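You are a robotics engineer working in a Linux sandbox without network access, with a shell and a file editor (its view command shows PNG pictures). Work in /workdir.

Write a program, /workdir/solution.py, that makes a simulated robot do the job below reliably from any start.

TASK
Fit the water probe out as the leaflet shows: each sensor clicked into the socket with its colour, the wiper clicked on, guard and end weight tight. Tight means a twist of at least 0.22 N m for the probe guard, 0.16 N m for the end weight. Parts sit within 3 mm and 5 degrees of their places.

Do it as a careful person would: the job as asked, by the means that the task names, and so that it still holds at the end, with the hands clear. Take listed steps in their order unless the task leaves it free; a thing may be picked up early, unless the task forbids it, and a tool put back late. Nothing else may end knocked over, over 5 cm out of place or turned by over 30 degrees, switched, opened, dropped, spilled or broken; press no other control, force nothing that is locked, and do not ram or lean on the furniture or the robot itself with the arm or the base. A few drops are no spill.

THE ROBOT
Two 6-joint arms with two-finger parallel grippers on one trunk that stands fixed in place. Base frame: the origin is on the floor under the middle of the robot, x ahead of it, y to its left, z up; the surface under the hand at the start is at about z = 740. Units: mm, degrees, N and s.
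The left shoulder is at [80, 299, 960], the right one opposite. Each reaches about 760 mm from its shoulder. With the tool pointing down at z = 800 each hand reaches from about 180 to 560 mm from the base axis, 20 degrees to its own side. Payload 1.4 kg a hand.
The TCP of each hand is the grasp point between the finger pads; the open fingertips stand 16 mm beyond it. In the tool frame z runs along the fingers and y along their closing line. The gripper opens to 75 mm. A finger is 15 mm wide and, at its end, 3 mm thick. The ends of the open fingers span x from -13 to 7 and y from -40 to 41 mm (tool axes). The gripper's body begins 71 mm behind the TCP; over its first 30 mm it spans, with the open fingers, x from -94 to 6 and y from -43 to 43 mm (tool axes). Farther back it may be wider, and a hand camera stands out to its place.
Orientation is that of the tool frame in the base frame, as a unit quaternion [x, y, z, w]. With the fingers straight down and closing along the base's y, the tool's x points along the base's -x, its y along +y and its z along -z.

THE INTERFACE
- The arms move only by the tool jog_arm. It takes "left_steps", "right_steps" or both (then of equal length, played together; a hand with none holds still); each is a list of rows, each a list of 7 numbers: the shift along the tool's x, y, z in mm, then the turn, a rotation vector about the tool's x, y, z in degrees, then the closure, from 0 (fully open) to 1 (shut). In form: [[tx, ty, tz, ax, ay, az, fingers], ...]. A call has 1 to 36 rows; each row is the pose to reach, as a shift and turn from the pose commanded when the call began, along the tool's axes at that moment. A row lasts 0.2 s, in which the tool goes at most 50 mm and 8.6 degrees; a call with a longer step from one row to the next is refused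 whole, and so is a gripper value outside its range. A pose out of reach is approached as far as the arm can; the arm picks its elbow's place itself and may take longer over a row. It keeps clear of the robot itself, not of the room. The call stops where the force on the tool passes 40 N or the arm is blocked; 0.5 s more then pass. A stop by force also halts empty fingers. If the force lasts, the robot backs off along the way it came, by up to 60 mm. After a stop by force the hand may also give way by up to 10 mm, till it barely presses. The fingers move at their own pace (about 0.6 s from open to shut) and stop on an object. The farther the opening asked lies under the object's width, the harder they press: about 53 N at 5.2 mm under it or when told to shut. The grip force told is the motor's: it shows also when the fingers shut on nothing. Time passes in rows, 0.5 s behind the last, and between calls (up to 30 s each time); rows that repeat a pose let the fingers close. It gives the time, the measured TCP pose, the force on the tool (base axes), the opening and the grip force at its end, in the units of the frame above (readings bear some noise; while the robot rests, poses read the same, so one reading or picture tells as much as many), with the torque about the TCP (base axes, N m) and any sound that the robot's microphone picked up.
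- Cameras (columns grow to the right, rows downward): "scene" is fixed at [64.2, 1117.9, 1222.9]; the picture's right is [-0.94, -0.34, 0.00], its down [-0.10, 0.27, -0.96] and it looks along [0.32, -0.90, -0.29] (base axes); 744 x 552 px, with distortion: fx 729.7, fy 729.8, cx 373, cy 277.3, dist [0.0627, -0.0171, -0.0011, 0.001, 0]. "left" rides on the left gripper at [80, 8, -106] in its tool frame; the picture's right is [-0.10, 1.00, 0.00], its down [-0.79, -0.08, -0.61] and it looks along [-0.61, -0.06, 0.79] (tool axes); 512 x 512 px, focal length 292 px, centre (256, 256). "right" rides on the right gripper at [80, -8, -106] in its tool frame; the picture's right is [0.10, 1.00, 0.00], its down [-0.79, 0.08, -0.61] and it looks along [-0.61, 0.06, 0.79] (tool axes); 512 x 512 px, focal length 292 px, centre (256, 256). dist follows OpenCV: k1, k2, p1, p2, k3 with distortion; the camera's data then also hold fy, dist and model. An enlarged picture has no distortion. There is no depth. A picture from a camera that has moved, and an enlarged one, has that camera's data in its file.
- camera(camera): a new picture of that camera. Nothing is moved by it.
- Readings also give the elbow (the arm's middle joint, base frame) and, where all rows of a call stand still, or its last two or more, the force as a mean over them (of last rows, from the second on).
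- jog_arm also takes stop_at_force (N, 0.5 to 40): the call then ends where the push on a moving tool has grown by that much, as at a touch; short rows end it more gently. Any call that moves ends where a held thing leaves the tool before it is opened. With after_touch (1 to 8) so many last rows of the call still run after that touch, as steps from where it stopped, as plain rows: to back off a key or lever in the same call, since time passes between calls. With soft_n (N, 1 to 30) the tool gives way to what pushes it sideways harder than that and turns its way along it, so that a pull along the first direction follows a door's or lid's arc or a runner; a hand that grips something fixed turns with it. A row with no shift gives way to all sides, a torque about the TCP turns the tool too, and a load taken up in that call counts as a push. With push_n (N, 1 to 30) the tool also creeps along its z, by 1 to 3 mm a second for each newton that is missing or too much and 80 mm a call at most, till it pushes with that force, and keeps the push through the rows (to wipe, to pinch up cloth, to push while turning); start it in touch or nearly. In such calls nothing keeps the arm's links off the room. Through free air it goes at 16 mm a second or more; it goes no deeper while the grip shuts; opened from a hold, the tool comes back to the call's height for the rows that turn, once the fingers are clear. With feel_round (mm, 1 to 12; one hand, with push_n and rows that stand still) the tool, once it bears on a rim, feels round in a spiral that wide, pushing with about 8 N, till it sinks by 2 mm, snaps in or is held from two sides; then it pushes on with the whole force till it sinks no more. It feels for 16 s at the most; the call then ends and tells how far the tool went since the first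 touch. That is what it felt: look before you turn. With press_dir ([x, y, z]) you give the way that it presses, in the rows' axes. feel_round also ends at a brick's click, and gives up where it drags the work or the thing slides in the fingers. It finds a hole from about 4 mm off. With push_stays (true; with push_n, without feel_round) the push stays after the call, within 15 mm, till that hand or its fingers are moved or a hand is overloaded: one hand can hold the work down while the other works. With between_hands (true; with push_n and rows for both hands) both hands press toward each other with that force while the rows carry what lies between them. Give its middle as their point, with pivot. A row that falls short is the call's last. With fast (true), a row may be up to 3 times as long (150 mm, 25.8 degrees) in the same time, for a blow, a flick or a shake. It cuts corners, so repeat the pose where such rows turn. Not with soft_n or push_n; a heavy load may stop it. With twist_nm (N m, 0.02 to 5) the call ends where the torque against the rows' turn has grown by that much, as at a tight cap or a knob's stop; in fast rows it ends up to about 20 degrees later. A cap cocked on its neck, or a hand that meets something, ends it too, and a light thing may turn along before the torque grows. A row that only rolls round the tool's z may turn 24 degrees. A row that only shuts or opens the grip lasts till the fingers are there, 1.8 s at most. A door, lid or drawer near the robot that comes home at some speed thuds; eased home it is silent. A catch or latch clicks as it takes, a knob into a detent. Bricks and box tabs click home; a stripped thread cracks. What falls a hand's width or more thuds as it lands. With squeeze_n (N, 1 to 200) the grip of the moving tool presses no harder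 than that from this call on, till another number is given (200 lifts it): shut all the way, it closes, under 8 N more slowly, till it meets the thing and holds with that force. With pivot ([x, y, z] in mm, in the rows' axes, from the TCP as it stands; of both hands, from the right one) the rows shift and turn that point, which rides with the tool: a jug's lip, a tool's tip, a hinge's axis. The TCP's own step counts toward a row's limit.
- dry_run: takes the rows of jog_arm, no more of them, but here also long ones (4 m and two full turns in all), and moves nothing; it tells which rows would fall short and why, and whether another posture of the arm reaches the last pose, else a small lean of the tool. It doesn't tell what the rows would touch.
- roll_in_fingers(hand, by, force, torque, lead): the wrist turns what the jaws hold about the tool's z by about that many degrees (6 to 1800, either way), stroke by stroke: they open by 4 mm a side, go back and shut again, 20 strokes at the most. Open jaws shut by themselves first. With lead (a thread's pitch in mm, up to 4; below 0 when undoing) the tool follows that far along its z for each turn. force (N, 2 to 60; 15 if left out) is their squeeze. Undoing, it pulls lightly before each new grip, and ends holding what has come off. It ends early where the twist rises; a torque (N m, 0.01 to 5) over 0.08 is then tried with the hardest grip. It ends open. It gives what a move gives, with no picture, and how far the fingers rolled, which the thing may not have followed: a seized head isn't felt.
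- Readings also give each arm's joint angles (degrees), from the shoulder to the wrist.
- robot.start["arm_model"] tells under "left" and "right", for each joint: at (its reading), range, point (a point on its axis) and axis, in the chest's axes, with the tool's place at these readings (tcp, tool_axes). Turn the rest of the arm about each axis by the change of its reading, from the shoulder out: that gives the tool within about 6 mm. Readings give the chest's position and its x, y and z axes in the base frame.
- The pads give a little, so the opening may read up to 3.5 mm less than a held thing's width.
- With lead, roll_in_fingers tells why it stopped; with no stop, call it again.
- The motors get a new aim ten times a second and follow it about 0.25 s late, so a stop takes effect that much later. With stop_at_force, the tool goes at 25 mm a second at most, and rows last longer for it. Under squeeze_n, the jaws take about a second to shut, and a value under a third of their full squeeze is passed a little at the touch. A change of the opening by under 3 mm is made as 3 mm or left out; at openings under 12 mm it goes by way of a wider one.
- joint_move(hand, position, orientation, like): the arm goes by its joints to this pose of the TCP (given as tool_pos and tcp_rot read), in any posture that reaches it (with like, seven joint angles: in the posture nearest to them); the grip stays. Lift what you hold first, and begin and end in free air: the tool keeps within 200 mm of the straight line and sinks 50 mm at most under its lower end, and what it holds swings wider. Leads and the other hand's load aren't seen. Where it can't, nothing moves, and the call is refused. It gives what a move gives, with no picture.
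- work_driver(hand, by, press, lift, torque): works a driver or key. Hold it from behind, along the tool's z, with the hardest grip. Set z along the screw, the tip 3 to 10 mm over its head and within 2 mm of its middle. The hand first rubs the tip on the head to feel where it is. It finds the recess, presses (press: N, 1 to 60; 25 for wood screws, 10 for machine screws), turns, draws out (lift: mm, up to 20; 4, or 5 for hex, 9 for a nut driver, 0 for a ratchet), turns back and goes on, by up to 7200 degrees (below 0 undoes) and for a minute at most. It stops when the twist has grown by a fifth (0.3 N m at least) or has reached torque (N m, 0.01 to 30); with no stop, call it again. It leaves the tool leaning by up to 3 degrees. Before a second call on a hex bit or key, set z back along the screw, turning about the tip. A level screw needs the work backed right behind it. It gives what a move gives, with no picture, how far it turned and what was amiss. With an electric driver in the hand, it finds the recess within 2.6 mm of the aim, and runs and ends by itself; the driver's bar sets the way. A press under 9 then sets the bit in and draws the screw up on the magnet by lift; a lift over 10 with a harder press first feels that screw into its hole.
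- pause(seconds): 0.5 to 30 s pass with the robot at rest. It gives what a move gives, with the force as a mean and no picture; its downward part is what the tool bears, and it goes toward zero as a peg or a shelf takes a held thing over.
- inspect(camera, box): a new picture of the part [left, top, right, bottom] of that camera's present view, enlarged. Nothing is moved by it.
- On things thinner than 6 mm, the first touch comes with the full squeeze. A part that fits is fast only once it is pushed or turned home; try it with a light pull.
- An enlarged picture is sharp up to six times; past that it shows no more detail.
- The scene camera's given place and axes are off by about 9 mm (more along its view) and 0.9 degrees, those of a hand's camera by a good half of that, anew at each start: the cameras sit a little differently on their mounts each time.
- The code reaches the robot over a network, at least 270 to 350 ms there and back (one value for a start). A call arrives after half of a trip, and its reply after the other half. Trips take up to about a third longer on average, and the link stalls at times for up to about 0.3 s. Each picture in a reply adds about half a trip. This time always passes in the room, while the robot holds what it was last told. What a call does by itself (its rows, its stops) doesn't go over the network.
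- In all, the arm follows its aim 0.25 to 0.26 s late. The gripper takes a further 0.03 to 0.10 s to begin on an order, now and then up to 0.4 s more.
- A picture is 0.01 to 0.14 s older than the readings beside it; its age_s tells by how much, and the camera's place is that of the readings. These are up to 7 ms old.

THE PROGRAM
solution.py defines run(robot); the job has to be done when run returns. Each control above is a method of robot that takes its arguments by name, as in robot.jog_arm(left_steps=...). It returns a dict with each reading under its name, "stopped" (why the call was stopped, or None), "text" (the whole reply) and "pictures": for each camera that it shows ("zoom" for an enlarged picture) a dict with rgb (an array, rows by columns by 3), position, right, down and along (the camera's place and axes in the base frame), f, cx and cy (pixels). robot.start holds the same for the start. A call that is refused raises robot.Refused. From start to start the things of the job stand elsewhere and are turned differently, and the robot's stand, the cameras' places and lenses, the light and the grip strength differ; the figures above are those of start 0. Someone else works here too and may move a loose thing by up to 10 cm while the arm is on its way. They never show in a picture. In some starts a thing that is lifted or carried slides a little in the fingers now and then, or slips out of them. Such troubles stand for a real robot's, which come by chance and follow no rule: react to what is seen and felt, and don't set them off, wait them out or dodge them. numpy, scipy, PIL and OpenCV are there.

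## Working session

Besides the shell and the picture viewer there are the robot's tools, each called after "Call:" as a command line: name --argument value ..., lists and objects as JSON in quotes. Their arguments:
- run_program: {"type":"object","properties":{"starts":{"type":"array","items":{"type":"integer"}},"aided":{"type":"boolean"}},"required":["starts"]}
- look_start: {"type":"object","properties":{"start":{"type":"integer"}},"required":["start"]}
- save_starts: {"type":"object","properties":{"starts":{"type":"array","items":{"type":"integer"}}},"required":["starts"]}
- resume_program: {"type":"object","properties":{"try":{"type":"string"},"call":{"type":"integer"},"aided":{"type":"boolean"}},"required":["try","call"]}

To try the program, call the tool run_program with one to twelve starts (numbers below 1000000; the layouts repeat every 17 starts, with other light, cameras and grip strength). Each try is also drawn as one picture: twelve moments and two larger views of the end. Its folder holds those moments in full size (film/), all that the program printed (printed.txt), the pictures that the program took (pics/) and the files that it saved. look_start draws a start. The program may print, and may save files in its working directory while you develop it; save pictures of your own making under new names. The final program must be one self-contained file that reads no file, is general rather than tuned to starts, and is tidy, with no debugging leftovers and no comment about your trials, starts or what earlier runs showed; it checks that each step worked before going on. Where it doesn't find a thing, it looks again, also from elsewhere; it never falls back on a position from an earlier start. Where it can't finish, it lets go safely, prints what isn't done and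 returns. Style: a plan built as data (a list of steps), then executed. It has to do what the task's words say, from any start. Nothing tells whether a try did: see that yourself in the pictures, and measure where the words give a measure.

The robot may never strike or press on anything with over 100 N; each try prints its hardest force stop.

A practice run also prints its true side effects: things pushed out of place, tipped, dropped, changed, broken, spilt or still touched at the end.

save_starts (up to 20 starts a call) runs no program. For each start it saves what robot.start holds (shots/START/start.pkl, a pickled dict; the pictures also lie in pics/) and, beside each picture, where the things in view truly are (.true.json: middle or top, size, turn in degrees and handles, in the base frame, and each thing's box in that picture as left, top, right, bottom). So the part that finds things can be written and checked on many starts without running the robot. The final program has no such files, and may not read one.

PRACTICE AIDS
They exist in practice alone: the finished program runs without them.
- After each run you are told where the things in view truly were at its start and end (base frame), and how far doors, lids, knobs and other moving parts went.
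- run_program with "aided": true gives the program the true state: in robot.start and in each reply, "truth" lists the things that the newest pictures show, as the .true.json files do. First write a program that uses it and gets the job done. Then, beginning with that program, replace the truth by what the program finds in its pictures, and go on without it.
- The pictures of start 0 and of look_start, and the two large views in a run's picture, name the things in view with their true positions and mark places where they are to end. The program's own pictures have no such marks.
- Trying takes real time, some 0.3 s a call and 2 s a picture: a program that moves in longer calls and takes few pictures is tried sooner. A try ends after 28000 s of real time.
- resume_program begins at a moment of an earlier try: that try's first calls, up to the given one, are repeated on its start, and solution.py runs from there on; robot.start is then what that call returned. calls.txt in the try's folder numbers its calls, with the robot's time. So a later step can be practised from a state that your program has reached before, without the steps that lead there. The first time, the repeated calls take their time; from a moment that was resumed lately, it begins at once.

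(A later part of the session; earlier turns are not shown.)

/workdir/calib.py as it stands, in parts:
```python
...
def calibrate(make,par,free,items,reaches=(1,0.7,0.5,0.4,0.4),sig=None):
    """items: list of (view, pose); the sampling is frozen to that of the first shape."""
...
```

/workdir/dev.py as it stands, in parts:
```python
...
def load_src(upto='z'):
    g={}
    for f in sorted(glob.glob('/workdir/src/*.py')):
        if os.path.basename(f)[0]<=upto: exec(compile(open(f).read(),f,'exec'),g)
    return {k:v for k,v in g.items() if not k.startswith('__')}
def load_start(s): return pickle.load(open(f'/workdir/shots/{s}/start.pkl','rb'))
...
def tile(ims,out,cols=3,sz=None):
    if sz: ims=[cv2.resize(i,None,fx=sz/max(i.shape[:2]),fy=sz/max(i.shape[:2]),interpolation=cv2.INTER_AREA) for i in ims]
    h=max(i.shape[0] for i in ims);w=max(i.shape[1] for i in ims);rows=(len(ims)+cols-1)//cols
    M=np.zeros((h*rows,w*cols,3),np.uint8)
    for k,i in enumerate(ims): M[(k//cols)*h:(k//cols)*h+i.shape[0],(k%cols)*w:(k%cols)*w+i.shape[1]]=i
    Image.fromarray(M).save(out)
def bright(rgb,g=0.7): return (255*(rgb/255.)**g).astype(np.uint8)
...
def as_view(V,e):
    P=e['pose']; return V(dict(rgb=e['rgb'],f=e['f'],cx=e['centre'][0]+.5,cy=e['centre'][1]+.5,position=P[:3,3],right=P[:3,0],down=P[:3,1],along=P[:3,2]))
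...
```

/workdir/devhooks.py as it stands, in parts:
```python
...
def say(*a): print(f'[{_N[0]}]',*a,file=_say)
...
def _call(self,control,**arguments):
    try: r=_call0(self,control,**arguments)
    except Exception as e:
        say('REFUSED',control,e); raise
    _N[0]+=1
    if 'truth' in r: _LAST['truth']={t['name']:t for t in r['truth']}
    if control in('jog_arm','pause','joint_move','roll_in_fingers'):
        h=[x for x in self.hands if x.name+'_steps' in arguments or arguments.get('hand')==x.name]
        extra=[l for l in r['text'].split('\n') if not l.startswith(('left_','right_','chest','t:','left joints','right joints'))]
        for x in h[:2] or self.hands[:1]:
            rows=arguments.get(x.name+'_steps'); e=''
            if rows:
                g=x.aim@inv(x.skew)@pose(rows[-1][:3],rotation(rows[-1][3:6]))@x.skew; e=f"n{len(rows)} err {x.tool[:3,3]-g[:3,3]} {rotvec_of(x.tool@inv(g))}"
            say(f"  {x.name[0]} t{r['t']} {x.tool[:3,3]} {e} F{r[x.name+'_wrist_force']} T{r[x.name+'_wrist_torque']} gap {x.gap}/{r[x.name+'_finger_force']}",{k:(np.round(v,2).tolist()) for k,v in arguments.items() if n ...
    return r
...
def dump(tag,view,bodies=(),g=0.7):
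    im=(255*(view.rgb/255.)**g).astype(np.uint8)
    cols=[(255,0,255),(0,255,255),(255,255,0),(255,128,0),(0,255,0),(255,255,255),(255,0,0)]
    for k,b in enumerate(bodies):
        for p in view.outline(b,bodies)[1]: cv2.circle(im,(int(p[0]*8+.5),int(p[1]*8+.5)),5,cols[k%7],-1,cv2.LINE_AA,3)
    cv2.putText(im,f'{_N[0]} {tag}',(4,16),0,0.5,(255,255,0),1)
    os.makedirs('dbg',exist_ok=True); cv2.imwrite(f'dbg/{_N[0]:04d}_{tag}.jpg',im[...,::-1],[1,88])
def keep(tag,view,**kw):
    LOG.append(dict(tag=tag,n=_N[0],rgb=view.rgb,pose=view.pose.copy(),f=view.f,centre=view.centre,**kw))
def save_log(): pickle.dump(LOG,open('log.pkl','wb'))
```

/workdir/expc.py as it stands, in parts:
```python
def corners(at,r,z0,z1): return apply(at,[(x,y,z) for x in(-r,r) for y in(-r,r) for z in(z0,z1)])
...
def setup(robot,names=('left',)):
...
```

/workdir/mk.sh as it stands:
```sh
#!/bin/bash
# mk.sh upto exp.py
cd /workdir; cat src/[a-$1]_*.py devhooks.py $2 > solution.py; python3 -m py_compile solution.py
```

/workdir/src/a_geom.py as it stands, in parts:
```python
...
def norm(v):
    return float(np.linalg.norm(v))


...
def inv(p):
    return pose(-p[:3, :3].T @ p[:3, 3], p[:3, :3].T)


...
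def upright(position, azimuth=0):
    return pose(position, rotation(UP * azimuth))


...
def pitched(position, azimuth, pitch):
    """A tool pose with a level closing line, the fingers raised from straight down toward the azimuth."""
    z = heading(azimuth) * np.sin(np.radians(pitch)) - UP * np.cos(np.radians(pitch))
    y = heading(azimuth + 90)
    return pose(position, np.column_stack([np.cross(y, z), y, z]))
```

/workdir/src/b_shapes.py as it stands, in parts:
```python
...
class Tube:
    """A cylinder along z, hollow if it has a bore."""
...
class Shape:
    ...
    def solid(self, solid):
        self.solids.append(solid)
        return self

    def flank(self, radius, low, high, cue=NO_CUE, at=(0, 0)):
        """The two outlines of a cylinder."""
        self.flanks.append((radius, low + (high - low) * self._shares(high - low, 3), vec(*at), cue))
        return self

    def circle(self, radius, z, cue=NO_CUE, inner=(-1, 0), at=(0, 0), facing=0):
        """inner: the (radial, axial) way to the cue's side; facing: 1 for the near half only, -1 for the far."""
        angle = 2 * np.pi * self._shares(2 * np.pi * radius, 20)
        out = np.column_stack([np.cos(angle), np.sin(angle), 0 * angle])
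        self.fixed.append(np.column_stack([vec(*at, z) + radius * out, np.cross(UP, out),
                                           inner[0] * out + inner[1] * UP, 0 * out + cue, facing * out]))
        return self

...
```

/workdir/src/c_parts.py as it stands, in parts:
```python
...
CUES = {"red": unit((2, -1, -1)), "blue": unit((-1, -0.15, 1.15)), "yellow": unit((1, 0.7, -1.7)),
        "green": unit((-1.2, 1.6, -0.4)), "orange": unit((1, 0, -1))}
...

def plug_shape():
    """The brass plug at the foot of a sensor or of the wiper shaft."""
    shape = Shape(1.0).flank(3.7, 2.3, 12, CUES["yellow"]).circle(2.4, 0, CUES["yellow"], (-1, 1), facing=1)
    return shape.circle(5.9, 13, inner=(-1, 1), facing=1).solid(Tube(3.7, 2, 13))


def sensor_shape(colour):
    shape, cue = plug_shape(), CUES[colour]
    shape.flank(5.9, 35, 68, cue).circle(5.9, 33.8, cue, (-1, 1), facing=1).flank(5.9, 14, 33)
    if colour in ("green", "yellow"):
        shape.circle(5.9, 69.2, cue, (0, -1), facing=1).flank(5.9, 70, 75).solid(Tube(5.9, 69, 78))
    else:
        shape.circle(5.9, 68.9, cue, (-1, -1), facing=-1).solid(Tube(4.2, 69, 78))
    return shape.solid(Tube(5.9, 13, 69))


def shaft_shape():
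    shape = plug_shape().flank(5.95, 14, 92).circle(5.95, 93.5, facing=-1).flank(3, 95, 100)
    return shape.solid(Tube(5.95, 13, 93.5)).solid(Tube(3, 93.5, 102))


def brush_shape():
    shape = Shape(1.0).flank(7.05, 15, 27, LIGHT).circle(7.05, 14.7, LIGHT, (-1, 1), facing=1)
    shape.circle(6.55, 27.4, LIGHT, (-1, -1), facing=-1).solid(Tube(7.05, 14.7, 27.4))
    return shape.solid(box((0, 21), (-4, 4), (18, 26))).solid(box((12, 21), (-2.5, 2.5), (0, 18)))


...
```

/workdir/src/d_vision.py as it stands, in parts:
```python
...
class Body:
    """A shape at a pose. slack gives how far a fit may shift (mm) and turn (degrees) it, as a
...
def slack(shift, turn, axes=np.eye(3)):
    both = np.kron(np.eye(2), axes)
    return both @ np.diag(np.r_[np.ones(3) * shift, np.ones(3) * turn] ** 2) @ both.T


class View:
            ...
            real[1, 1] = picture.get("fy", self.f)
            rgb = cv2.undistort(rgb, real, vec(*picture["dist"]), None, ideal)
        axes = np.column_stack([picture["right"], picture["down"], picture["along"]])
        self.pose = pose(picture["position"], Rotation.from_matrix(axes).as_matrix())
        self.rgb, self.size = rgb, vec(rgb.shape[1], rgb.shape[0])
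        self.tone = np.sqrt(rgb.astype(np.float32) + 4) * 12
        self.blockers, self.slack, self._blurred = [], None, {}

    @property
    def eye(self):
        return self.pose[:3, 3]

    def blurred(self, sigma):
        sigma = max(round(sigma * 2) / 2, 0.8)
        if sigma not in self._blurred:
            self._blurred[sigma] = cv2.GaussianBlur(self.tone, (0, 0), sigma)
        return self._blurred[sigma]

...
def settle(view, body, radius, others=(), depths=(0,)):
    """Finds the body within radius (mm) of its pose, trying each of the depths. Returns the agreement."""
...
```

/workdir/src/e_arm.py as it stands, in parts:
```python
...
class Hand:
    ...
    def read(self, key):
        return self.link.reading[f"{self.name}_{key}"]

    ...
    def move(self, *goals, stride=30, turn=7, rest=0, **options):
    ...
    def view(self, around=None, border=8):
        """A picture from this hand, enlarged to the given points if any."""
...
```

View /workdir/tmp/a.png

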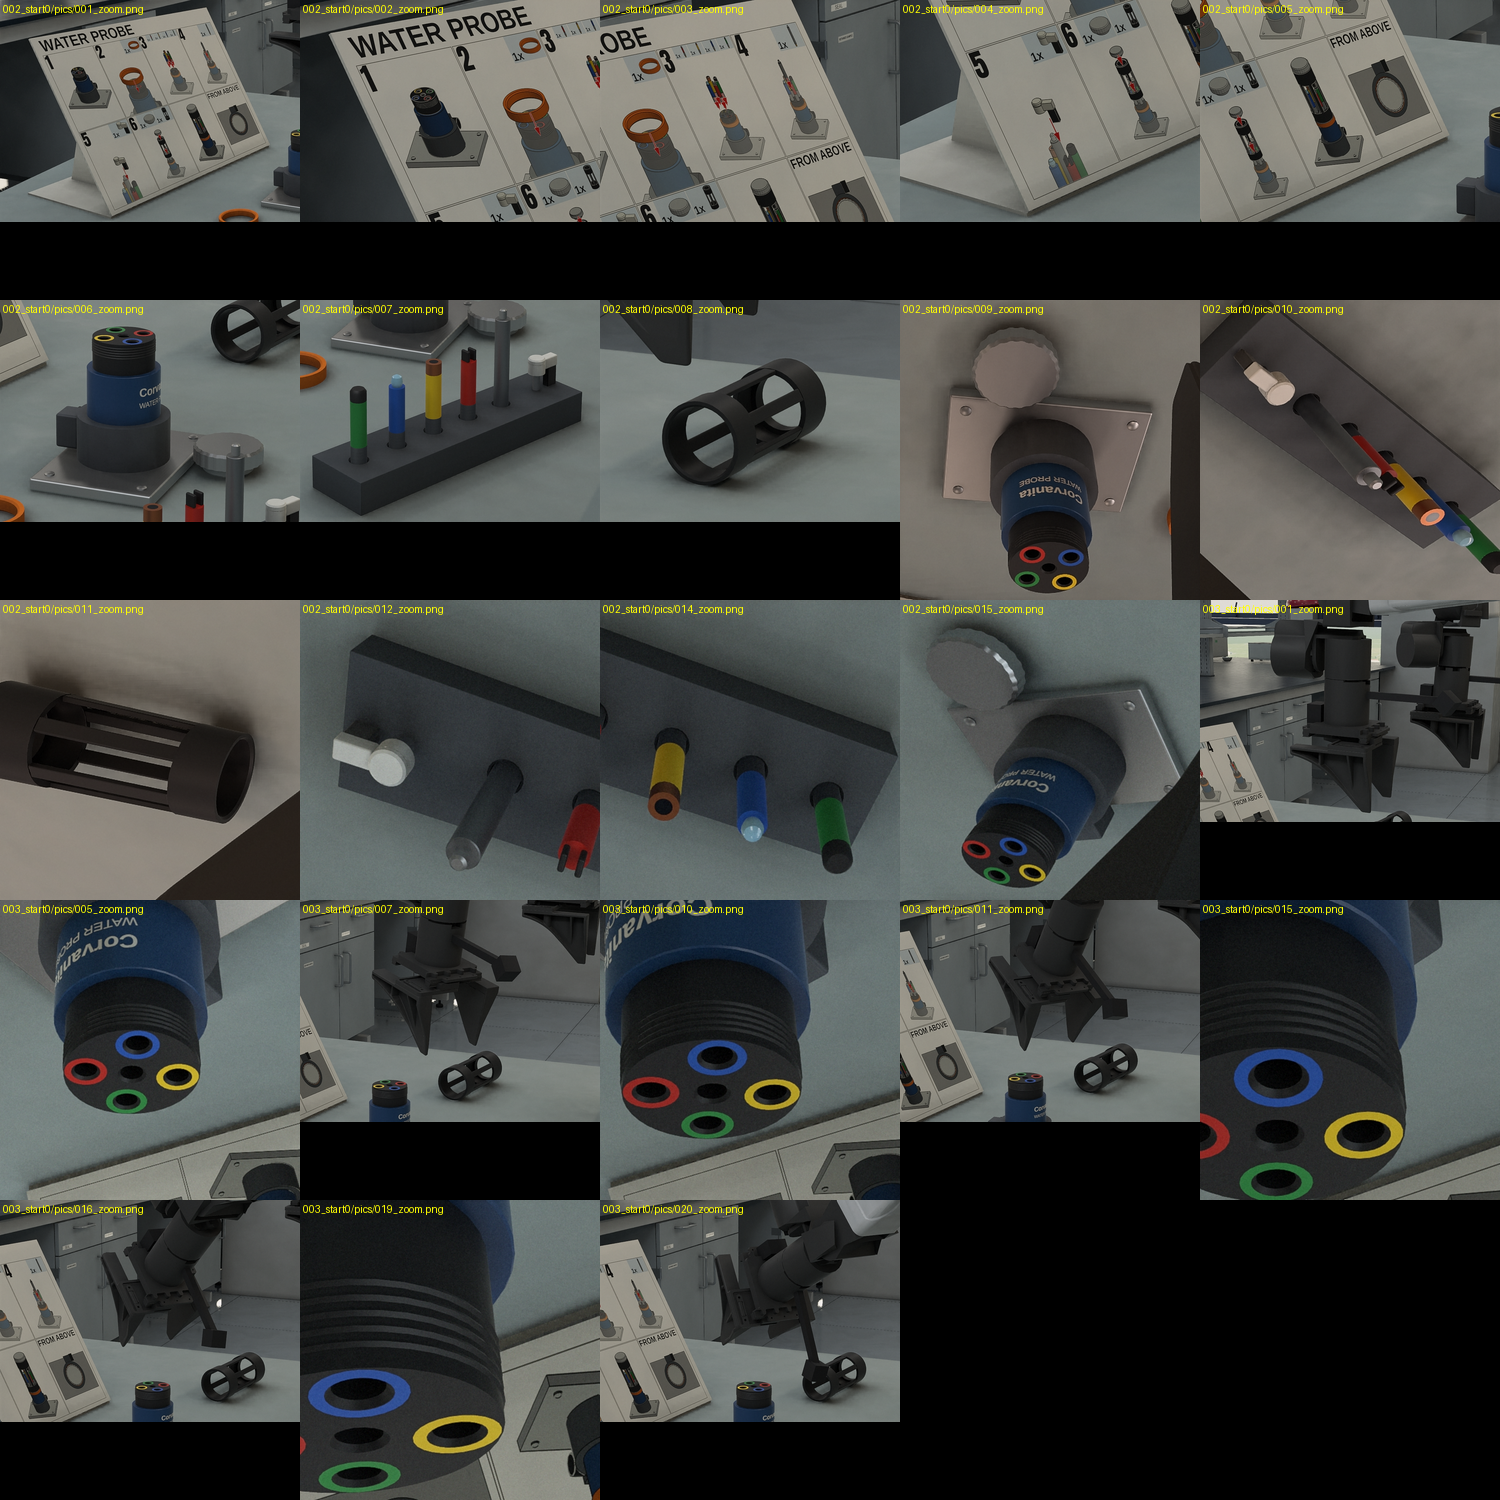

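View /workdir/tmp/b.png

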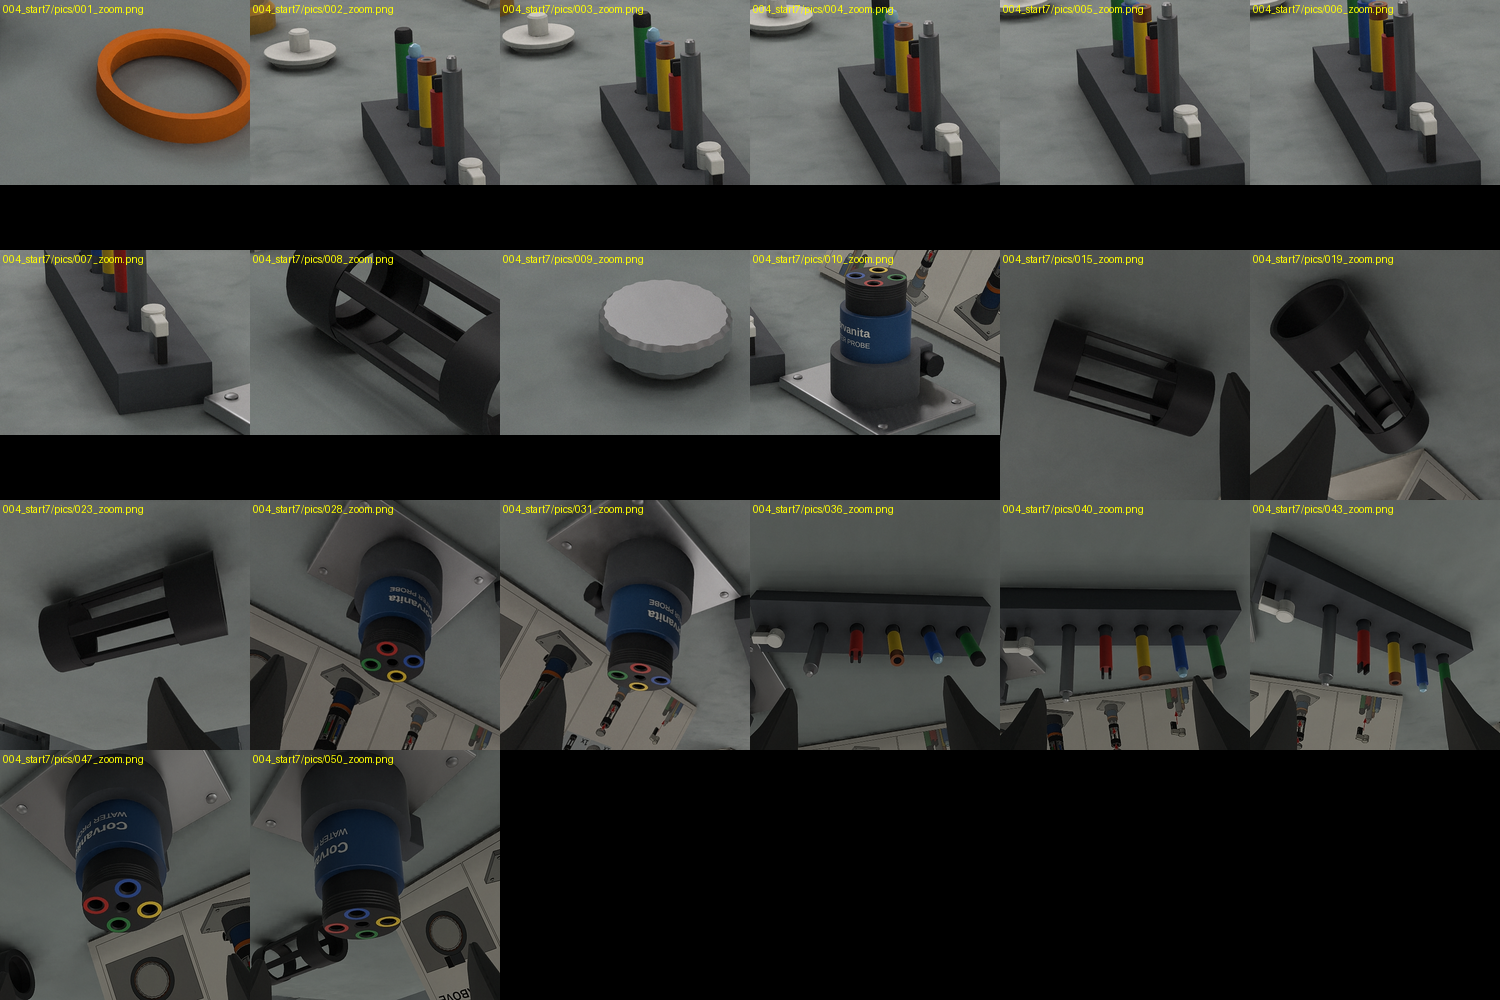

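```bash
cd /workdir && head -20 runs/007_start0/calls.txt | cut -c1-200; sed -n 1,200p runs/007_start0/say.txt | sed -n 38,62p | cut -c1-260; python3 - <<'E'
from dev import *
s=load_start(0)
for j in s['arm_model']['left']['joints'] if 'joints' in s['arm_model']['left'] else s['arm_model']['left'].items(): print(j)
print(s.keys())
E
```

```text
1 1.1 s jog_arm
2 3.7 s jog_arm
3 4.1 s inspect
4 7.3 s jog_arm
5 7.6 s inspect
6 10.1 s jog_arm
7 10.5 s inspect
8 13.8 s jog_arm
9 14.3 s inspect
10 17.6 s jog_arm
11 19.0 s jog_arm
12 19.3 s inspect
13 20.8 s jog_arm
14 21.1 s inspect
15 22.8 s jog_arm
16 24.8 s jog_arm
17 26.7 s jog_arm
18 27.0 s inspect
19 30.4 s jog_arm
20 31.9 s jog_arm
[38] report 0.17 0.97 off [ -1.49  -4.27 -15.9 ] tilt [-3.34  0.34  0.  ] held [49.74 -0.63 47.8 ] [-43.86   0.89 -36.86] probe [511.13  11.97 845.99] [ 0.88 -0.48 57.29]
[39]   l t54.8 [519.8  -1.1 906. ] n1 err [ 0.4 -0.3  7.7] [-0.   -0.77  0.67] F[-6.2, 0.6, 12.1] T[-0.22, 0.21, 0.05] gap 11.0/52.7  
[40]   l t56.9 [519.2  -1.1 908.4] n2 err [-0.2 -0.3 10.1] [-0.37 -0.94  1.14] F[-0.3, -1.2, 0.2] T[-0.02, 0.0, -0.03] gap 17.0/0.0  
[41]   l t58.5 [511.5   0.3 921.5] n4 err [ 0.92  0.04 -1.32] [ 0.09 -0.16  0.05] F[6.1, -4.2, -1.7] T[-0.06, -0.04, -0.08] gap 17.0/0.1  
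[42]   l t59.7 [510.2   0.3 960. ] n2 err [-0.38  0.04 -2.82] [ 0.2  -0.02 -0.15] F[0.1, 0.8, -2.1] T[-0.05, -0.06, -0.03] gap 17.0/0.1  
[43]   l t62.6 [342.6 231.  903.8] n10 err [1.5  0.39 0.45] [ 0.15 -0.12  0.09] F[1.7, -1.0, -1.5] T[0.0, -0.05, 0.1] gap 26.0/0.1  
[44]   l t64.1 [344.3 229.2 838.5] n3 err [-0.16  0.17  0.59] [-0.   -0.07  0.05] F[0.0, 0.6, 3.2] T[0.05, 0.11, -0.05] gap 26.0/0.1  
[45] rod 1.0 [376.17 223.55 740.78] [ 0.01 -0.02  1.  ] in tool [ 1.48  1.41 45.76]
[46]   l t65.8 [369.8 224.  810.3] n2 err [-1.28  0.26 -1.29] [-0.36  0.38  0.12] F[-3.9, 1.3, 3.5] T[-0.01, 0.09, 0.02] gap 26.0/0.1  
[47] rod 0.9339622641509434 [376.57 222.73 741.03] [ 0.01 -0.02  1.  ] in tool [-3.1  -0.52  8.14]
[48]   l t67.8 [370.  224.  810.6] n2 err [-1.08  0.26 -0.99] [-0.33  0.12  0.27] F[1.8, 0.2, 0.7] T[-0.02, 0.09, 0.0] gap 10.6/53.6  
[49]   l t69.7 [370.3 224.5 860.6] n5 err [-0.78  0.76 -0.99] [-0.19  0.01  0.22] F[0.4, -0.5, -2.7] T[-0.06, -0.1, 0.01] gap 10.6/52.7  
[50]   l t71.5 [371.1 223.4 989.4] n5 err [ 0.02 -0.34 -2.19] [-0.13  0.1   0.11] F[-2.4, 1.0, -3.9] T[-0.01, -0.12, -0.01] gap 10.6/52.8  
[51] 0.8848920863309353
[52]   l t74.6 [494.5   1.2 997.3] n9 err [-0.36  0.46 -0.11] [-0.17  0.13 -0.16] F[-6.2, 6.6, -2.8] T[-0.08, -0.06, -0.08] gap 10.6/52.8  
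[53]   l t76.1 [495.    1.3 920.6] n3 err [0.66 0.87 0.23] [-0.36  0.16 -0.12] F[-0.3, -0.8, 2.0] T[0.06, 0.08, 0.02] gap 10.6/52.9  
[54] align 0.19 0.86 off [ 1.45 -1.38  5.67] tilt [-0.07  1.28  0.  ] held [47.28  0.12 50.23] [-42.44   0.18 -38.5 ]
[55]   l t77.8 [492.6  -1.5 919.4] n1 err [-0.44  1.03 -0.27] [-0.09  0.11  0.08] F[-5.0, 5.5, -1.4] T[-0.08, -0.03, -0.03] gap 10.6/52.9  
[56] align 0.97 0.86 off [1.9  2.62 0.19] tilt [ 0.44 -0.49  0.  ] held [47.67  0.13 49.64] [-42.62   0.21 -38.3 ]
[57]   l t79.5 [494.5  -2.6 922.4] n1 err [-0.64  1.35 -2.02] [ 0.06  0.17 -0.06] F[2.8, -1.8, -0.3] T[-0.01, 0.02, 0.01] gap 10.6/53.1  
[58] align 0.97 0.88 off [0.35 0.61 2.68] tilt [-0.38 -0.2   0.  ] held [47.55  0.16 49.48] [-42.3    0.21 -38.65]
[59]   l t81.2 [495.4  -3.  925.9] n1 err [-0.82  1.09 -0.87] [ 0.25 -0.21 -0.07] F[-2.1, 2.2, 0.0] T[-0.07, -0.02, 0.02] gap 10.6/53.3  
[60] align 0.97 0.88 off [-0.4  -0.11  6.55] tilt [-0.46 -0.14  0.  ] held [47.62  0.17 49.29] [-42.27   0.25 -38.69]
[61]   l t83.9 [496.5  -2.  918.1] n6 err [0.28 2.09 8.33] [ 0.64 -0.6   0.12] F[-5.1, 0.9, 13.0] T[0.19, 0.46, 0.01] gap 10.6/53.6  
[62] report 0.94 0.87 off [-0.15  0.01  1.42] tilt [-0.72 -0.6   0.  ] held [48.09  0.18 48.69] [-42.54   0.24 -38.39] probe [512.53  11.38 848.5 ] [ 0.47 -0.97 57.29]
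('at', [2.95, 9.01, 0.0, 87.99, 82.99, 90.13, 2.87])
('range', [[-148.0, 173.0], [-88.0, 118.0], [0.0, 0.0], [2.0, 175.0], [-88.0, 88.0], [2.0, 178.0], [-118.0, 118.0]])
('point', [[60.0, 300.0, -40.9], [80.0, 298.9, 0.0], [80.0, 298.9, 0.0], [121.3, 296.8, 260.7], [371.4, 283.9, 290.4], [410.9, 281.9, 216.4], [371.5, 284.0, 181.1]])
('axis', [[0.0, 0.0, -1.0], [0.0515, 0.9987, 0.0], [0.0, 0.0, 0.0], [0.0515, 0.9987, 0.0], [0.0515, 0.9987, 0.0], [0.9987, -0.0515, 0.0001], [-0.0002, -0.0023, 1.0]])
('slides', [False, False, False, False, False, False, False])
('tcp', [327.5, 284.4, 50.1])
('tool_axes', [[-1.0, 0.0015, -0.0002], [0.0015, 1.0, 0.0023], [0.0002, 0.0023, -1.0]])
dict_keys(['stopped', 'text', 't', 'left_tool_pos', 'left_tcp_rot', 'left_wrist_force', 'left_wrist_torque', 'left_finger_gap', 'left_finger_force', 'left_joint angles', 'left_elbow', 'right_tool_pos', 'right_tcp_rot', 'right_wrist_force', 'right_wrist_torque', 'right_finger_gap', 'right_finger_force', 'right_joint angles', 'right_elbow', 'chest position', 'chest axes', 'pictures', 'arm_model'])
```

```bash
cd /workdir && python3 - <<'E'
from dev import *
L=pickle.load(open('runs/007_start0/log.pkl','rb'))
print([(i,e['tag'],e['n']) for i,e in enumerate(L)])
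ims=[]
for i,e in enumerate(L):
    if e['tag']=='held': ims.append(bright(e['rgb'],0.6))
ims.append(bright(L[-1]['rgb'],0.6))
tile(ims,'tmp/a.png',3)
E
```

```text
[(0, 'pick', 12), (1, 'pick', 14), (2, 'held', 18), (3, 'align', 21), (4, 'align', 23), (5, 'align', 25), (6, 'align', 27), (7, 'down', 29), (8, 'down', 38), (9, 'pick', 45), (10, 'pick', 47), (11, 'held', 51), (12, 'align', 54), (13, 'align', 56), (14, 'align', 58), (15, 'align', 60), (16, 'down', 62), (17, 'down', 71), (18, 'pick', 78), (19, 'pick', 80), (20, 'held', 84), (21, 'align', 87), (22, 'align', 89), (23, 'align', 91), (24, 'down', 93), (25, 'down', 102), (26, 'pick', 109), (27, 'pick', 111), (28, 'held', 115), (29, 'align', 118), (30, 'align', 120), (31, 'align', 122), (32, 'align', 124), (33, 'down', 126), (34, 'down', 133), (35, 'pick', 140), (36, 'pick', 142), (37, 'held', 146), (38, 'align', 149), (39, 'align', 151), (40, 'align', 153), (41, 'align', 155), (42, 'align', 157), (43, 'align', 159), (44, 'align', 161), (45, 'align', 163), (46, 'align', 165), (47, 'align', 167), (48, 'down', 169), (49, 'down', 178), (50, 'pick', 185), (51, 'pick', 187)]
```

View /workdir/tmp/a.png

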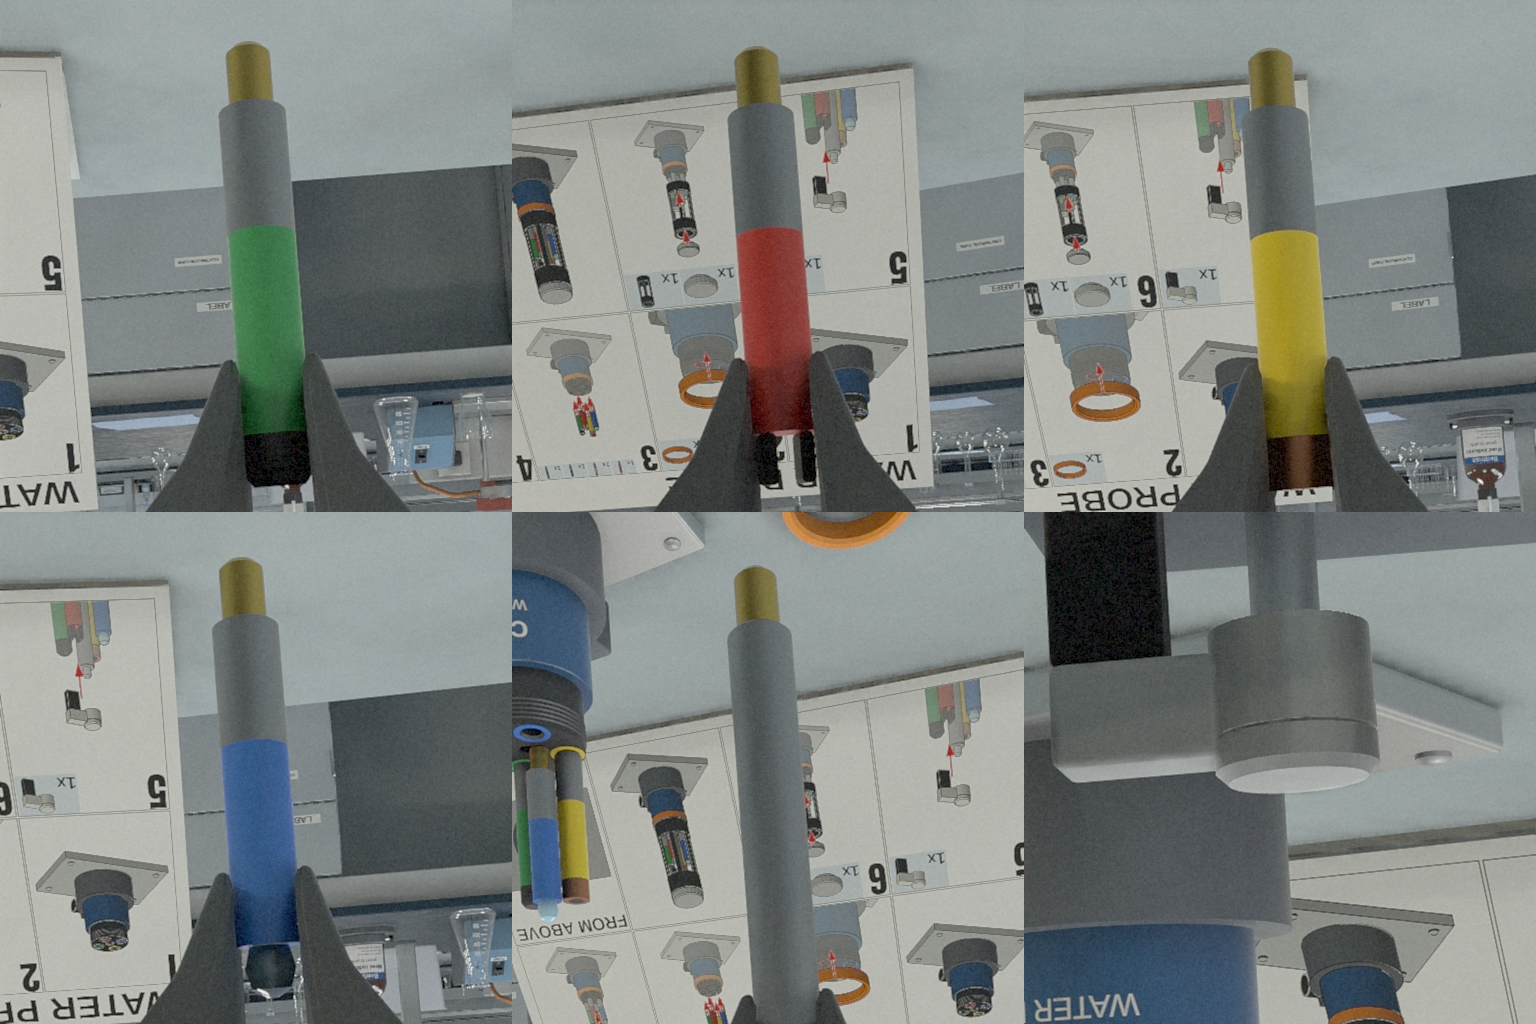

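```bash
cd /workdir && cat > cal_plug.py <<'E'
from calib import *
globals().update(load_src('d'))
import calib
Shape=calib.Shape; Body=calib.Body; View=calib.View
L=pickle.load(open('runs/007_start0/log.pkl','rb'))
def mk(colour):
    def make(p):
        s=Shape(1.0).flank(p['pr'],2,11,CUES['yellow']).circle(p['tr'],p['tz'],CUES['yellow'],(-1,1),facing=1).circle(p['r0'],p['sh'],inner=(-1,1),facing=1)
        if colour=='shaft': return s.flank(p['r0'],14,80).solid(Tube(5.8,12.5,90))
        cue=CUES[colour]
        s.flank(p['r0'],14,33).flank(p['r'],35,56,cue).circle(p['r'],p['b0'],cue,(-1,1),facing=1)
        if colour in('green','yellow'): s.circle(p['r'],p['b1'],cue,(0,-1),facing=1)
        return s.solid(Tube(5.7,12.5,68))
    return make
for colour,i in (('green',2),('red',11),('yellow',20),('blue',28)):
    e=L[i]; v=as_view(View,e)
    par=dict(pr=3.77,tr=3.3,tz=0.4,r0=5.9,sh=11.7,r=5.9,b0=33.8,b1=69.2)
    b=Body(mk(colour)(par),e['part'],slack(4,1)); settle(v,b,3)
    par,poses=calibrate(mk(colour),par,['pr','tr','tz','r0','sh']+(['r'] if colour in('green','yellow') else []),[(v,b.pose)])
    print(colour,poses[0][:3,3]-e['part'][:3,3],poses[0][:3,2]*57.3, 'dist',norm(poses[0][:3,3]-v.eye))
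E
python3 cal_plug.py
```

```text
{'pr': 3.86, 'tr': 3.73, 'tz': 0.21, 'r0': 6.01, 'sh': 11.39, 'r': 5.93, 'b0': 33.8, 'b1': 69.2}
green [ 2.46 -0.03 -0.49] [-0.06 -0.96 57.29] dist 168.06559212979624
{'pr': 3.82, 'tr': 3.72, 'tz': 0.31, 'r0': 5.99, 'sh': 11.49, 'r': 5.9, 'b0': 33.8, 'b1': 69.2}
red [ 2.01 -0.61 -0.35] [-0.3  -0.43 57.3 ] dist 168.68809453621137
{'pr': 3.84, 'tr': 3.72, 'tz': 0.11, 'r0': 6.0, 'sh': 11.34, 'r': 5.95, 'b0': 33.8, 'b1': 69.2}
yellow [ 2.5  -0.46 -0.47] [ 0.02 -0.79 57.29] dist 168.5703728104071
{'pr': 3.82, 'tr': 3.68, 'tz': 0.56, 'r0': 5.95, 'sh': 11.62, 'r': 5.9, 'b0': 33.8, 'b1': 69.2}
blue [ 1.16 -0.1  -0.13] [ 0.34 -0.82 57.29] dist 167.2832476933257
```

```bash
cd /workdir && python3 - <<'E'
import re
s=open('src/c_parts.py').read()
a=s.index('def plug_shape'); b=s.index('def brush_shape')
s=s[:a]+'''def plug_shape():
    """The brass plug at the foot of a sensor or of the wiper shaft."""
    shape = Shape(1.0).flank(3.83, 2, 11.5, CUES["yellow"]).circle(3.72, 0.8, CUES["yellow"], (-1, 1), facing=1)
    return shape.circle(6, 12, inner=(-1, 1), facing=1).solid(Tube(3.7, 0.8, 12))


def sensor_shape(colour):
    shape, cue = plug_shape(), CUES[colour]
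    shape.flank(6, 13, 34).flank(5.92, 35, 69, cue).circle(5.92, 34.3, cue, (-1, 1), facing=1)
    if colour in ("green", "yellow"):
        shape.circle(5.92, 69.7, cue, (0, -1), facing=1).flank(6, 70, 75).solid(Tube(5.9, 69, 78))
    else:
        shape.circle(5.92, 69.4, cue, (-1, -1), facing=-1).solid(Tube(4.2, 69, 78))
    return shape.solid(Tube(5.9, 12, 69))


def shaft_shape():
    shape = plug_shape().flank(6, 13, 92).circle(6, 94, facing=-1).flank(3, 95, 100)
    return shape.solid(Tube(5.95, 12, 94)).solid(Tube(3, 94, 102))


'''+s[b:]
open('src/c_parts.py','w').write(s)
h=open('devhooks.py').read()
h=h.replace("    if 'truth' in r: _LAST","    CALLS.append(dict(n=_N[0],control=control,args=arguments,reply={k:v for k,v in r.items() if k not in('pictures','arm_model')},aims=[x.aim@inv(x.skew) for x in self.hands]))\n    if 'truth' in r: _LAST")
h=h.replace("LOG=[];","LOG=[]; CALLS=[];")
h=h.replace("def save_log(): pickle.dump(LOG,open('log.pkl','wb'))","""def save_log(): pickle.dump(LOG,open('log.pkl','wb')); pickle.dump(CALLS,open('calls.pkl','wb'))
class _P(pickle.Pickler):
    def persistent_id(self,o):
        if o is _LAST.get('robot'): return 'robot'
        if (isinstance(o,type) or type(o).__name__=='function') and globals().get(o.__name__) is o: return 'g:'+o.__name__
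class _U(pickle.Unpickler):
    def persistent_load(self,p): return _LAST['robot'] if p=='robot' else globals()[p[2:]]
def checkpoint(robot,obj,tag=''):
    _LAST['robot']=robot; os.makedirs('ck',exist_ok=True)
    _P(open(f'ck/{_N[0]}.pkl','wb')).dump(obj); say('CHECKPOINT',_N[0],tag)
def restore(robot,run,n):
    _LAST['robot']=robot; _N[0]=n
    return _U(open(f'/workdir/runs/{run}/ck/{n}.pkl','rb')).load()
""")
open('devhooks.py','w').write(h)
e=open('src/d_vision.py').read()
e=e.replace('''    @property
    def eye(self):''','''    @property
    def eye(self):''')
open('src/d_vision.py','w').write(e)
E
cat > exp6.py <<'E'

def run(robot):
    L,T,probe=setup(robot,('right','left')); h=L.hands[0]
    checkpoint(robot,(L,T,probe))
    for y in (130,-110):
        h.move(pitched([560,y,1000],0 if y>0 else -20,45))
        v=h.view(); dump('leaf',v)
        for z,x in ((810,700),(900,750)):
            for yy in (y+35,y-75):
                v=h.view(corners(upright([x,yy,z]),40,-40,40),0); keep('leaf',v)
    h.move(pitched([400,200,1000],0,45))
    save_log()
E
cat expc.py exp6.py > tmp/e.py; ./mk.sh e tmp/e.py
```

```text
(no output)
```

Call:
run_program --starts '[0]' --aided true

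```text
start 0: the program ran to its end; ended at 36 s after 30 calls; force stops 0; side effects: none; picture: runs/008_start0/film.png
truly, at the start (base frame, mm): bumper ring middle [564.0, 150.0, 745.0], turned 98.0 degrees; green oxygen sensor middle [425.0, 318.0, 783.0], turned -117.0 degrees; blue acidity sensor middle [409.0, 286.0, 783.0], turned -117.0 degrees; yellow turbidity sensor middle [392.0, 254.0, 783.0], turned -117.0 degrees; red conductivity sensor middle [376.0, 222.0, 783.0], turned -117.0 degrees; wiper shaft middle [360.0, 190.0, 795.0], turned -117.0 degrees; wiper brush middle [338.0, 148.0, 780.0], turned -117.0 degrees; probe guard middle [497.0, -343.0, 769.0], turned -101.0 degrees; end weight middle [432.0, -19.0, 750.0], turned 49.0 degrees; sensor holder middle [382.0, 234.0, 765.0], turned -117.0 degrees; funnel lid middle [535.0, 505.0, 753.0], turned -90.0 degrees; silicone bung middle [470.0, 565.0, 753.0], turned -90.0 degrees
truly, at the end (base frame, mm): bumper ring middle [564.0, 150.0, 745.0], turned 98.0 degrees; green oxygen sensor middle [425.0, 318.0, 783.0], turned -117.0 degrees; blue acidity sensor middle [409.0, 286.0, 783.0], turned -117.0 degrees; yellow turbidity sensor middle [392.0, 254.0, 783.0], turned -117.0 degrees; red conductivity sensor middle [376.0, 222.0, 783.0], turned -117.0 degrees; wiper shaft middle [360.0, 190.0, 795.0], turned -117.0 degrees; wiper brush middle [338.0, 148.0, 780.0], turned -117.0 degrees; probe guard middle [497.0, -343.0, 769.0], turned -101.0 degrees; end weight middle [432.0, -19.0, 750.0], turned 49.0 degrees; sensor holder middle [382.0, 234.0, 765.0], turned -117.0 degrees; funnel lid middle [535.0, 505.0, 753.0], turned -90.0 degrees; probe leaflet middle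 [806.0, -15.0, 873.0], turned -101.0 degrees; silicone bung middle [470.0, 565.0, 753.0], turned -90.0 degrees
```

```bash
cd /workdir && python3 - <<'E'
from dev import *
L=pickle.load(open('runs/008_start0/log.pkl','rb'))
tile([bright(e['rgb'][::-1,::-1],0.6) for e in L],'tmp/a.png',4,400)
E
grep -v '^\[[0-9]*\]   ' runs/008_start0/say.txt
```

```text
[3] mount 1.0 [ 5.99  0.1  -5.3 ] [ 0.08  0.1  -0.03]
[5] probe 0.9257884972170687 [513.79  13.94 849.08] [ 0. -0.  1.] skew [ 0.05 -0.34 -0.03]
[7] probe 0.9148351648351648 [510.54  10.4  846.72] [ 0.01 -0.01  1.  ] skew [1.   0.18 2.88]
[9] probe 0.8783783783783784 [512.15  10.66 851.13] [-0.   -0.01  1.  ] skew [0.7  0.24 2.93]
[10] mount 0.7966101694915254 [-1.74 -2.94 -2.08] [ 0.42  0.11 -0.3 ]
[12] probe 0.9441233140655106 [509.38  12.16 847.7 ] [ 0. -0.  1.] skew [ 1.23 -0.86 -0.45]
[14] probe 0.9313543599257885 [509.33  11.73 847.56] [ 0. -0.  1.] skew [ 1.21 -0.83 -0.45]
[16] probe 0.8694690265486725 [515.88   0.32 847.3 ] [0.04 0.02 1.  ] skew [2.75 0.83 3.86]
[17] CHECKPOINT 17 
```

View /workdir/tmp/a.png

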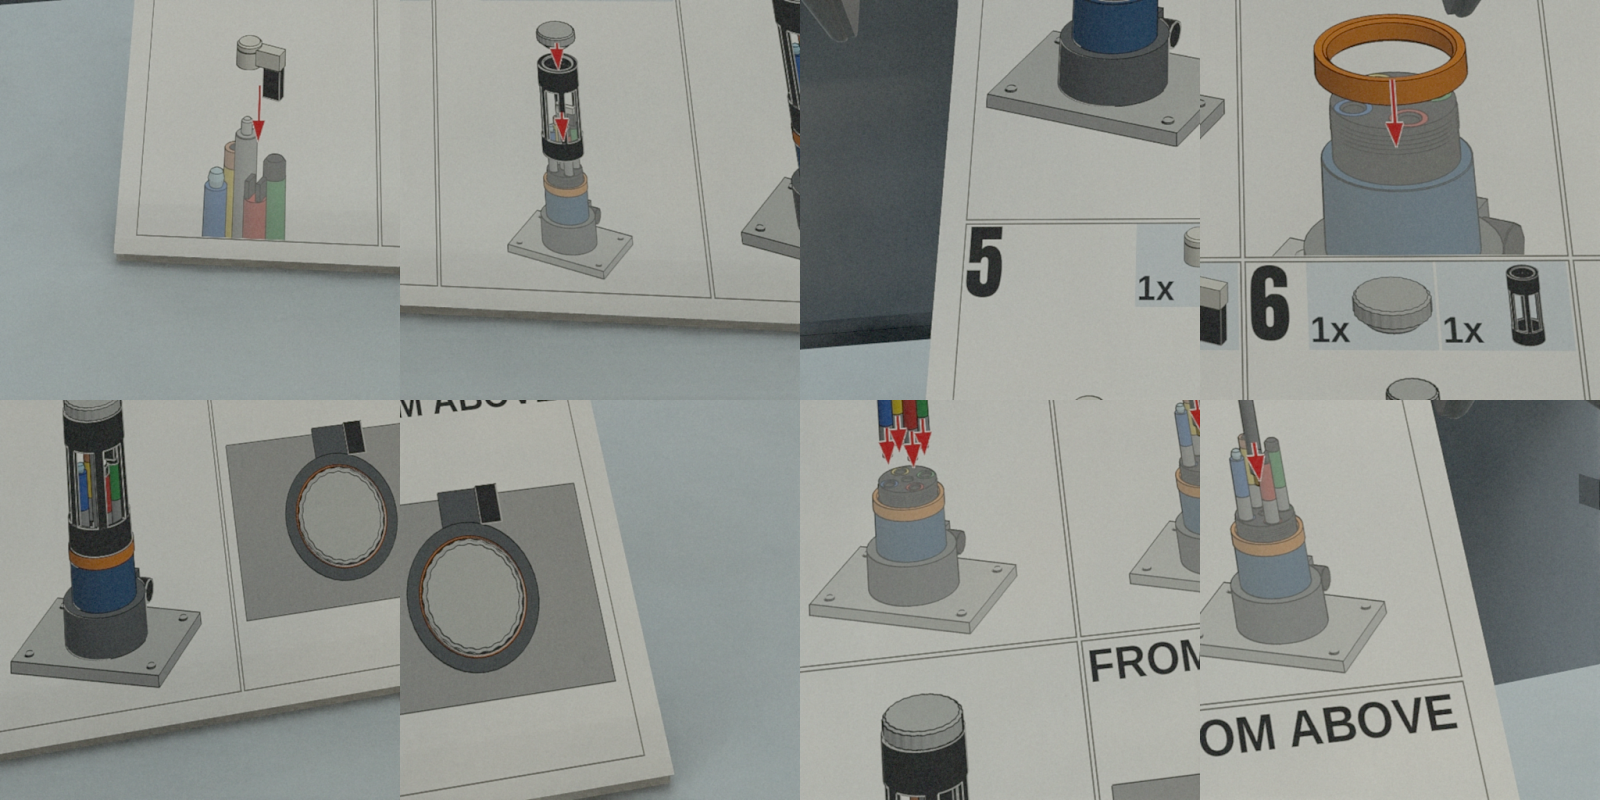

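```bash
cd /workdir && sed -n 1,32p runs/008_start0/say.txt | cut -c1-230; cat runs/008_start0/calls.txt | sed -n 8,18p
```

```text
[1]   l t1.1 [280.2 300.3 999.6] n2 err [ 0.2  0.3 -0.4] [ 0.23 -0.    0.  ] F[3.9, -0.9, 2.7] T[0.01, 0.09, 0.02] gap 75.0/0.0  
[2]   r t3.7 [ 280.3 -300.7 1000. ] n9 err [ 0.3 -0.7  0. ] [-0.11  0.11 -0.11] F[1.0, 0.4, 1.8] T[-0.05, 0.02, -0.09] gap 75.0/0.1  
[3] mount 1.0 [ 5.99  0.1  -5.3 ] [ 0.08  0.1  -0.03]
[4]   l t7.2 [426.9  65.4 939.8] n10 err [-0.93  1.4  -0.2 ] [-0.    0.09  0.07] F[-5.8, 3.0, -2.0] T[-0.07, 0.02, 0.05] gap 75.0/0.1  
[5] probe 0.9257884972170687 [513.79  13.94 849.08] [ 0. -0.  1.] skew [ 0.05 -0.34 -0.03]
[6]   l t10.1 [500.2  38.4 929.9] n7 err [-0.41  0.65 -0.1 ] [ 0.08  0.04 -0.02] F[-7.3, 1.2, -0.6] T[0.02, -0.02, 0.07] gap 75.0/0.1  
[7] probe 0.9148351648351648 [510.54  10.4  846.72] [ 0.01 -0.01  1.  ] skew [1.   0.18 2.88]
[8]   l t13.7 [482.1   9.  930.6] n11 err [0.08 0.21 0.6 ] [-0.23 -0.39 -0.15] F[-3.2, 5.5, -0.8] T[-0.03, 0.0, -0.03] gap 75.0/0.1  
[9] probe 0.8783783783783784 [512.15  10.66 851.13] [-0.   -0.01  1.  ] skew [0.7  0.24 2.93]
[10] mount 0.7966101694915254 [-1.74 -2.94 -2.08] [ 0.42  0.11 -0.3 ]
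[11]   r t17.9 [401.6 -96.3 951. ] n11 err [-27.93 -49.74  11.  ] [-2.1   4.64 -6.94] F[-5.7, -8.2, -1.1] T[0.45, -0.04, -0.03] gap 74.8/0.0  right hand out of reach, approached as far as the arm can: row 10 (row 10: the arm would
[12] probe 0.9441233140655106 [509.38  12.16 847.7 ] [ 0. -0.  1.] skew [ 1.23 -0.86 -0.45]
[13]   r t19.5 [401.6 -96.6 951. ] n7 err [ -80.4  -106.89   21.  ] [-8.83 33.41 26.91] F[-1.9, -5.8, 1.3] T[0.5, -0.12, -0.05] gap 74.8/0.1  right hand out of reach, approached as far as the arm can: row 1 (row 1: the arm would m
[14] probe 0.9313543599257885 [509.33  11.73 847.56] [ 0. -0.  1.] skew [ 1.21 -0.83 -0.45]
[15]   r t22.6 [ 425.7 -103.6  941.1] n10 err [-75.77 -85.51  11.1 ] [-12.06  31.16  15.25] F[-10.4, -1.3, -1.8] T[0.04, -0.02, -0.03] gap 75.0/0.0  right hand out of reach, approached as far as the arm can: row 9 (row 9: joint 4 
[16] probe 0.8694690265486725 [515.88   0.32 847.3 ] [0.04 0.02 1.  ] skew [2.75 0.83 3.86]
[17]   r t24.3 [ 422.8 -110.2  944.2] n13 err [142.8 189.8 -55.8] [41.01 -7.08 63.12] F[5.1, 1.1, 1.1] T[0.04, -0.01, 0.0] gap 75.0/0.0  right hand out of reach, approached as far as the arm can: row 1 (row 1: joint 4 at its end (
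[17] CHECKPOINT 17 
[18]   l t26.3 [559.3 129.6 999.1] n6 err [-0.7 -0.4 -0.9] [ 0.02 -0.08  0.01] F[-6.4, 3.2, -2.5] T[-0.01, -0.09, 0.03] gap 75.0/0.1  
[24]   l t30.6 [ 559.1  -44.9 1003.5] n8 err [-0.9 65.1  3.5] [-0.4  -0.45  5.58] F[-1.1, 0.3, 1.5] T[-0.04, 0.01, -0.04] gap 75.0/0.1  left hand out of reach, approached as far as the arm can: row 6 (row 6: the arm can't take tha
[30]   l t36.2 [371.3 249.4 999.7] n12 err [-28.7  49.4  -0.3] [-0.28 -0.1   5.48] F[3.4, -1.1, 1.6] T[0.0, -0.07, 0.03] gap 75.0/0.0  
8 13.7 s jog_arm
9 14.0 s inspect
10 14.7 s inspect
11 17.9 s jog_arm
12 18.2 s inspect
13 19.5 s jog_arm
14 19.8 s inspect
15 22.6 s jog_arm
16 23.0 s inspect
17 24.3 s jog_arm
18 26.3 s jog_arm
```

```bash
cd /workdir && grep -o 'hand out of reach.*' runs/008_start0/say.txt | cut -c1-400
```

```text
hand out of reach, approached as far as the arm can: row 10 (row 10: the arm would meet the other arm; short by 24.0 mm and 4.0 degrees)
hand out of reach, approached as far as the arm can: row 1 (row 1: the arm would meet the other arm; short by 12.0 mm and 6.0 degrees)
hand out of reach, approached as far as the arm can: row 9 (row 9: joint 4 at its end (1 is at the shoulder); short by 3.0 mm and 6.0 degrees)
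hand out of reach, approached as far as the arm can: row 1 (row 1: joint 4 at its end (1 is at the shoulder); short by 19.0 mm and 4.0 degrees)
hand out of reach, approached as far as the arm can: row 6 (row 6: the arm can't take that pose from this posture; short by 6.0 mm and 0.0 degrees)
```

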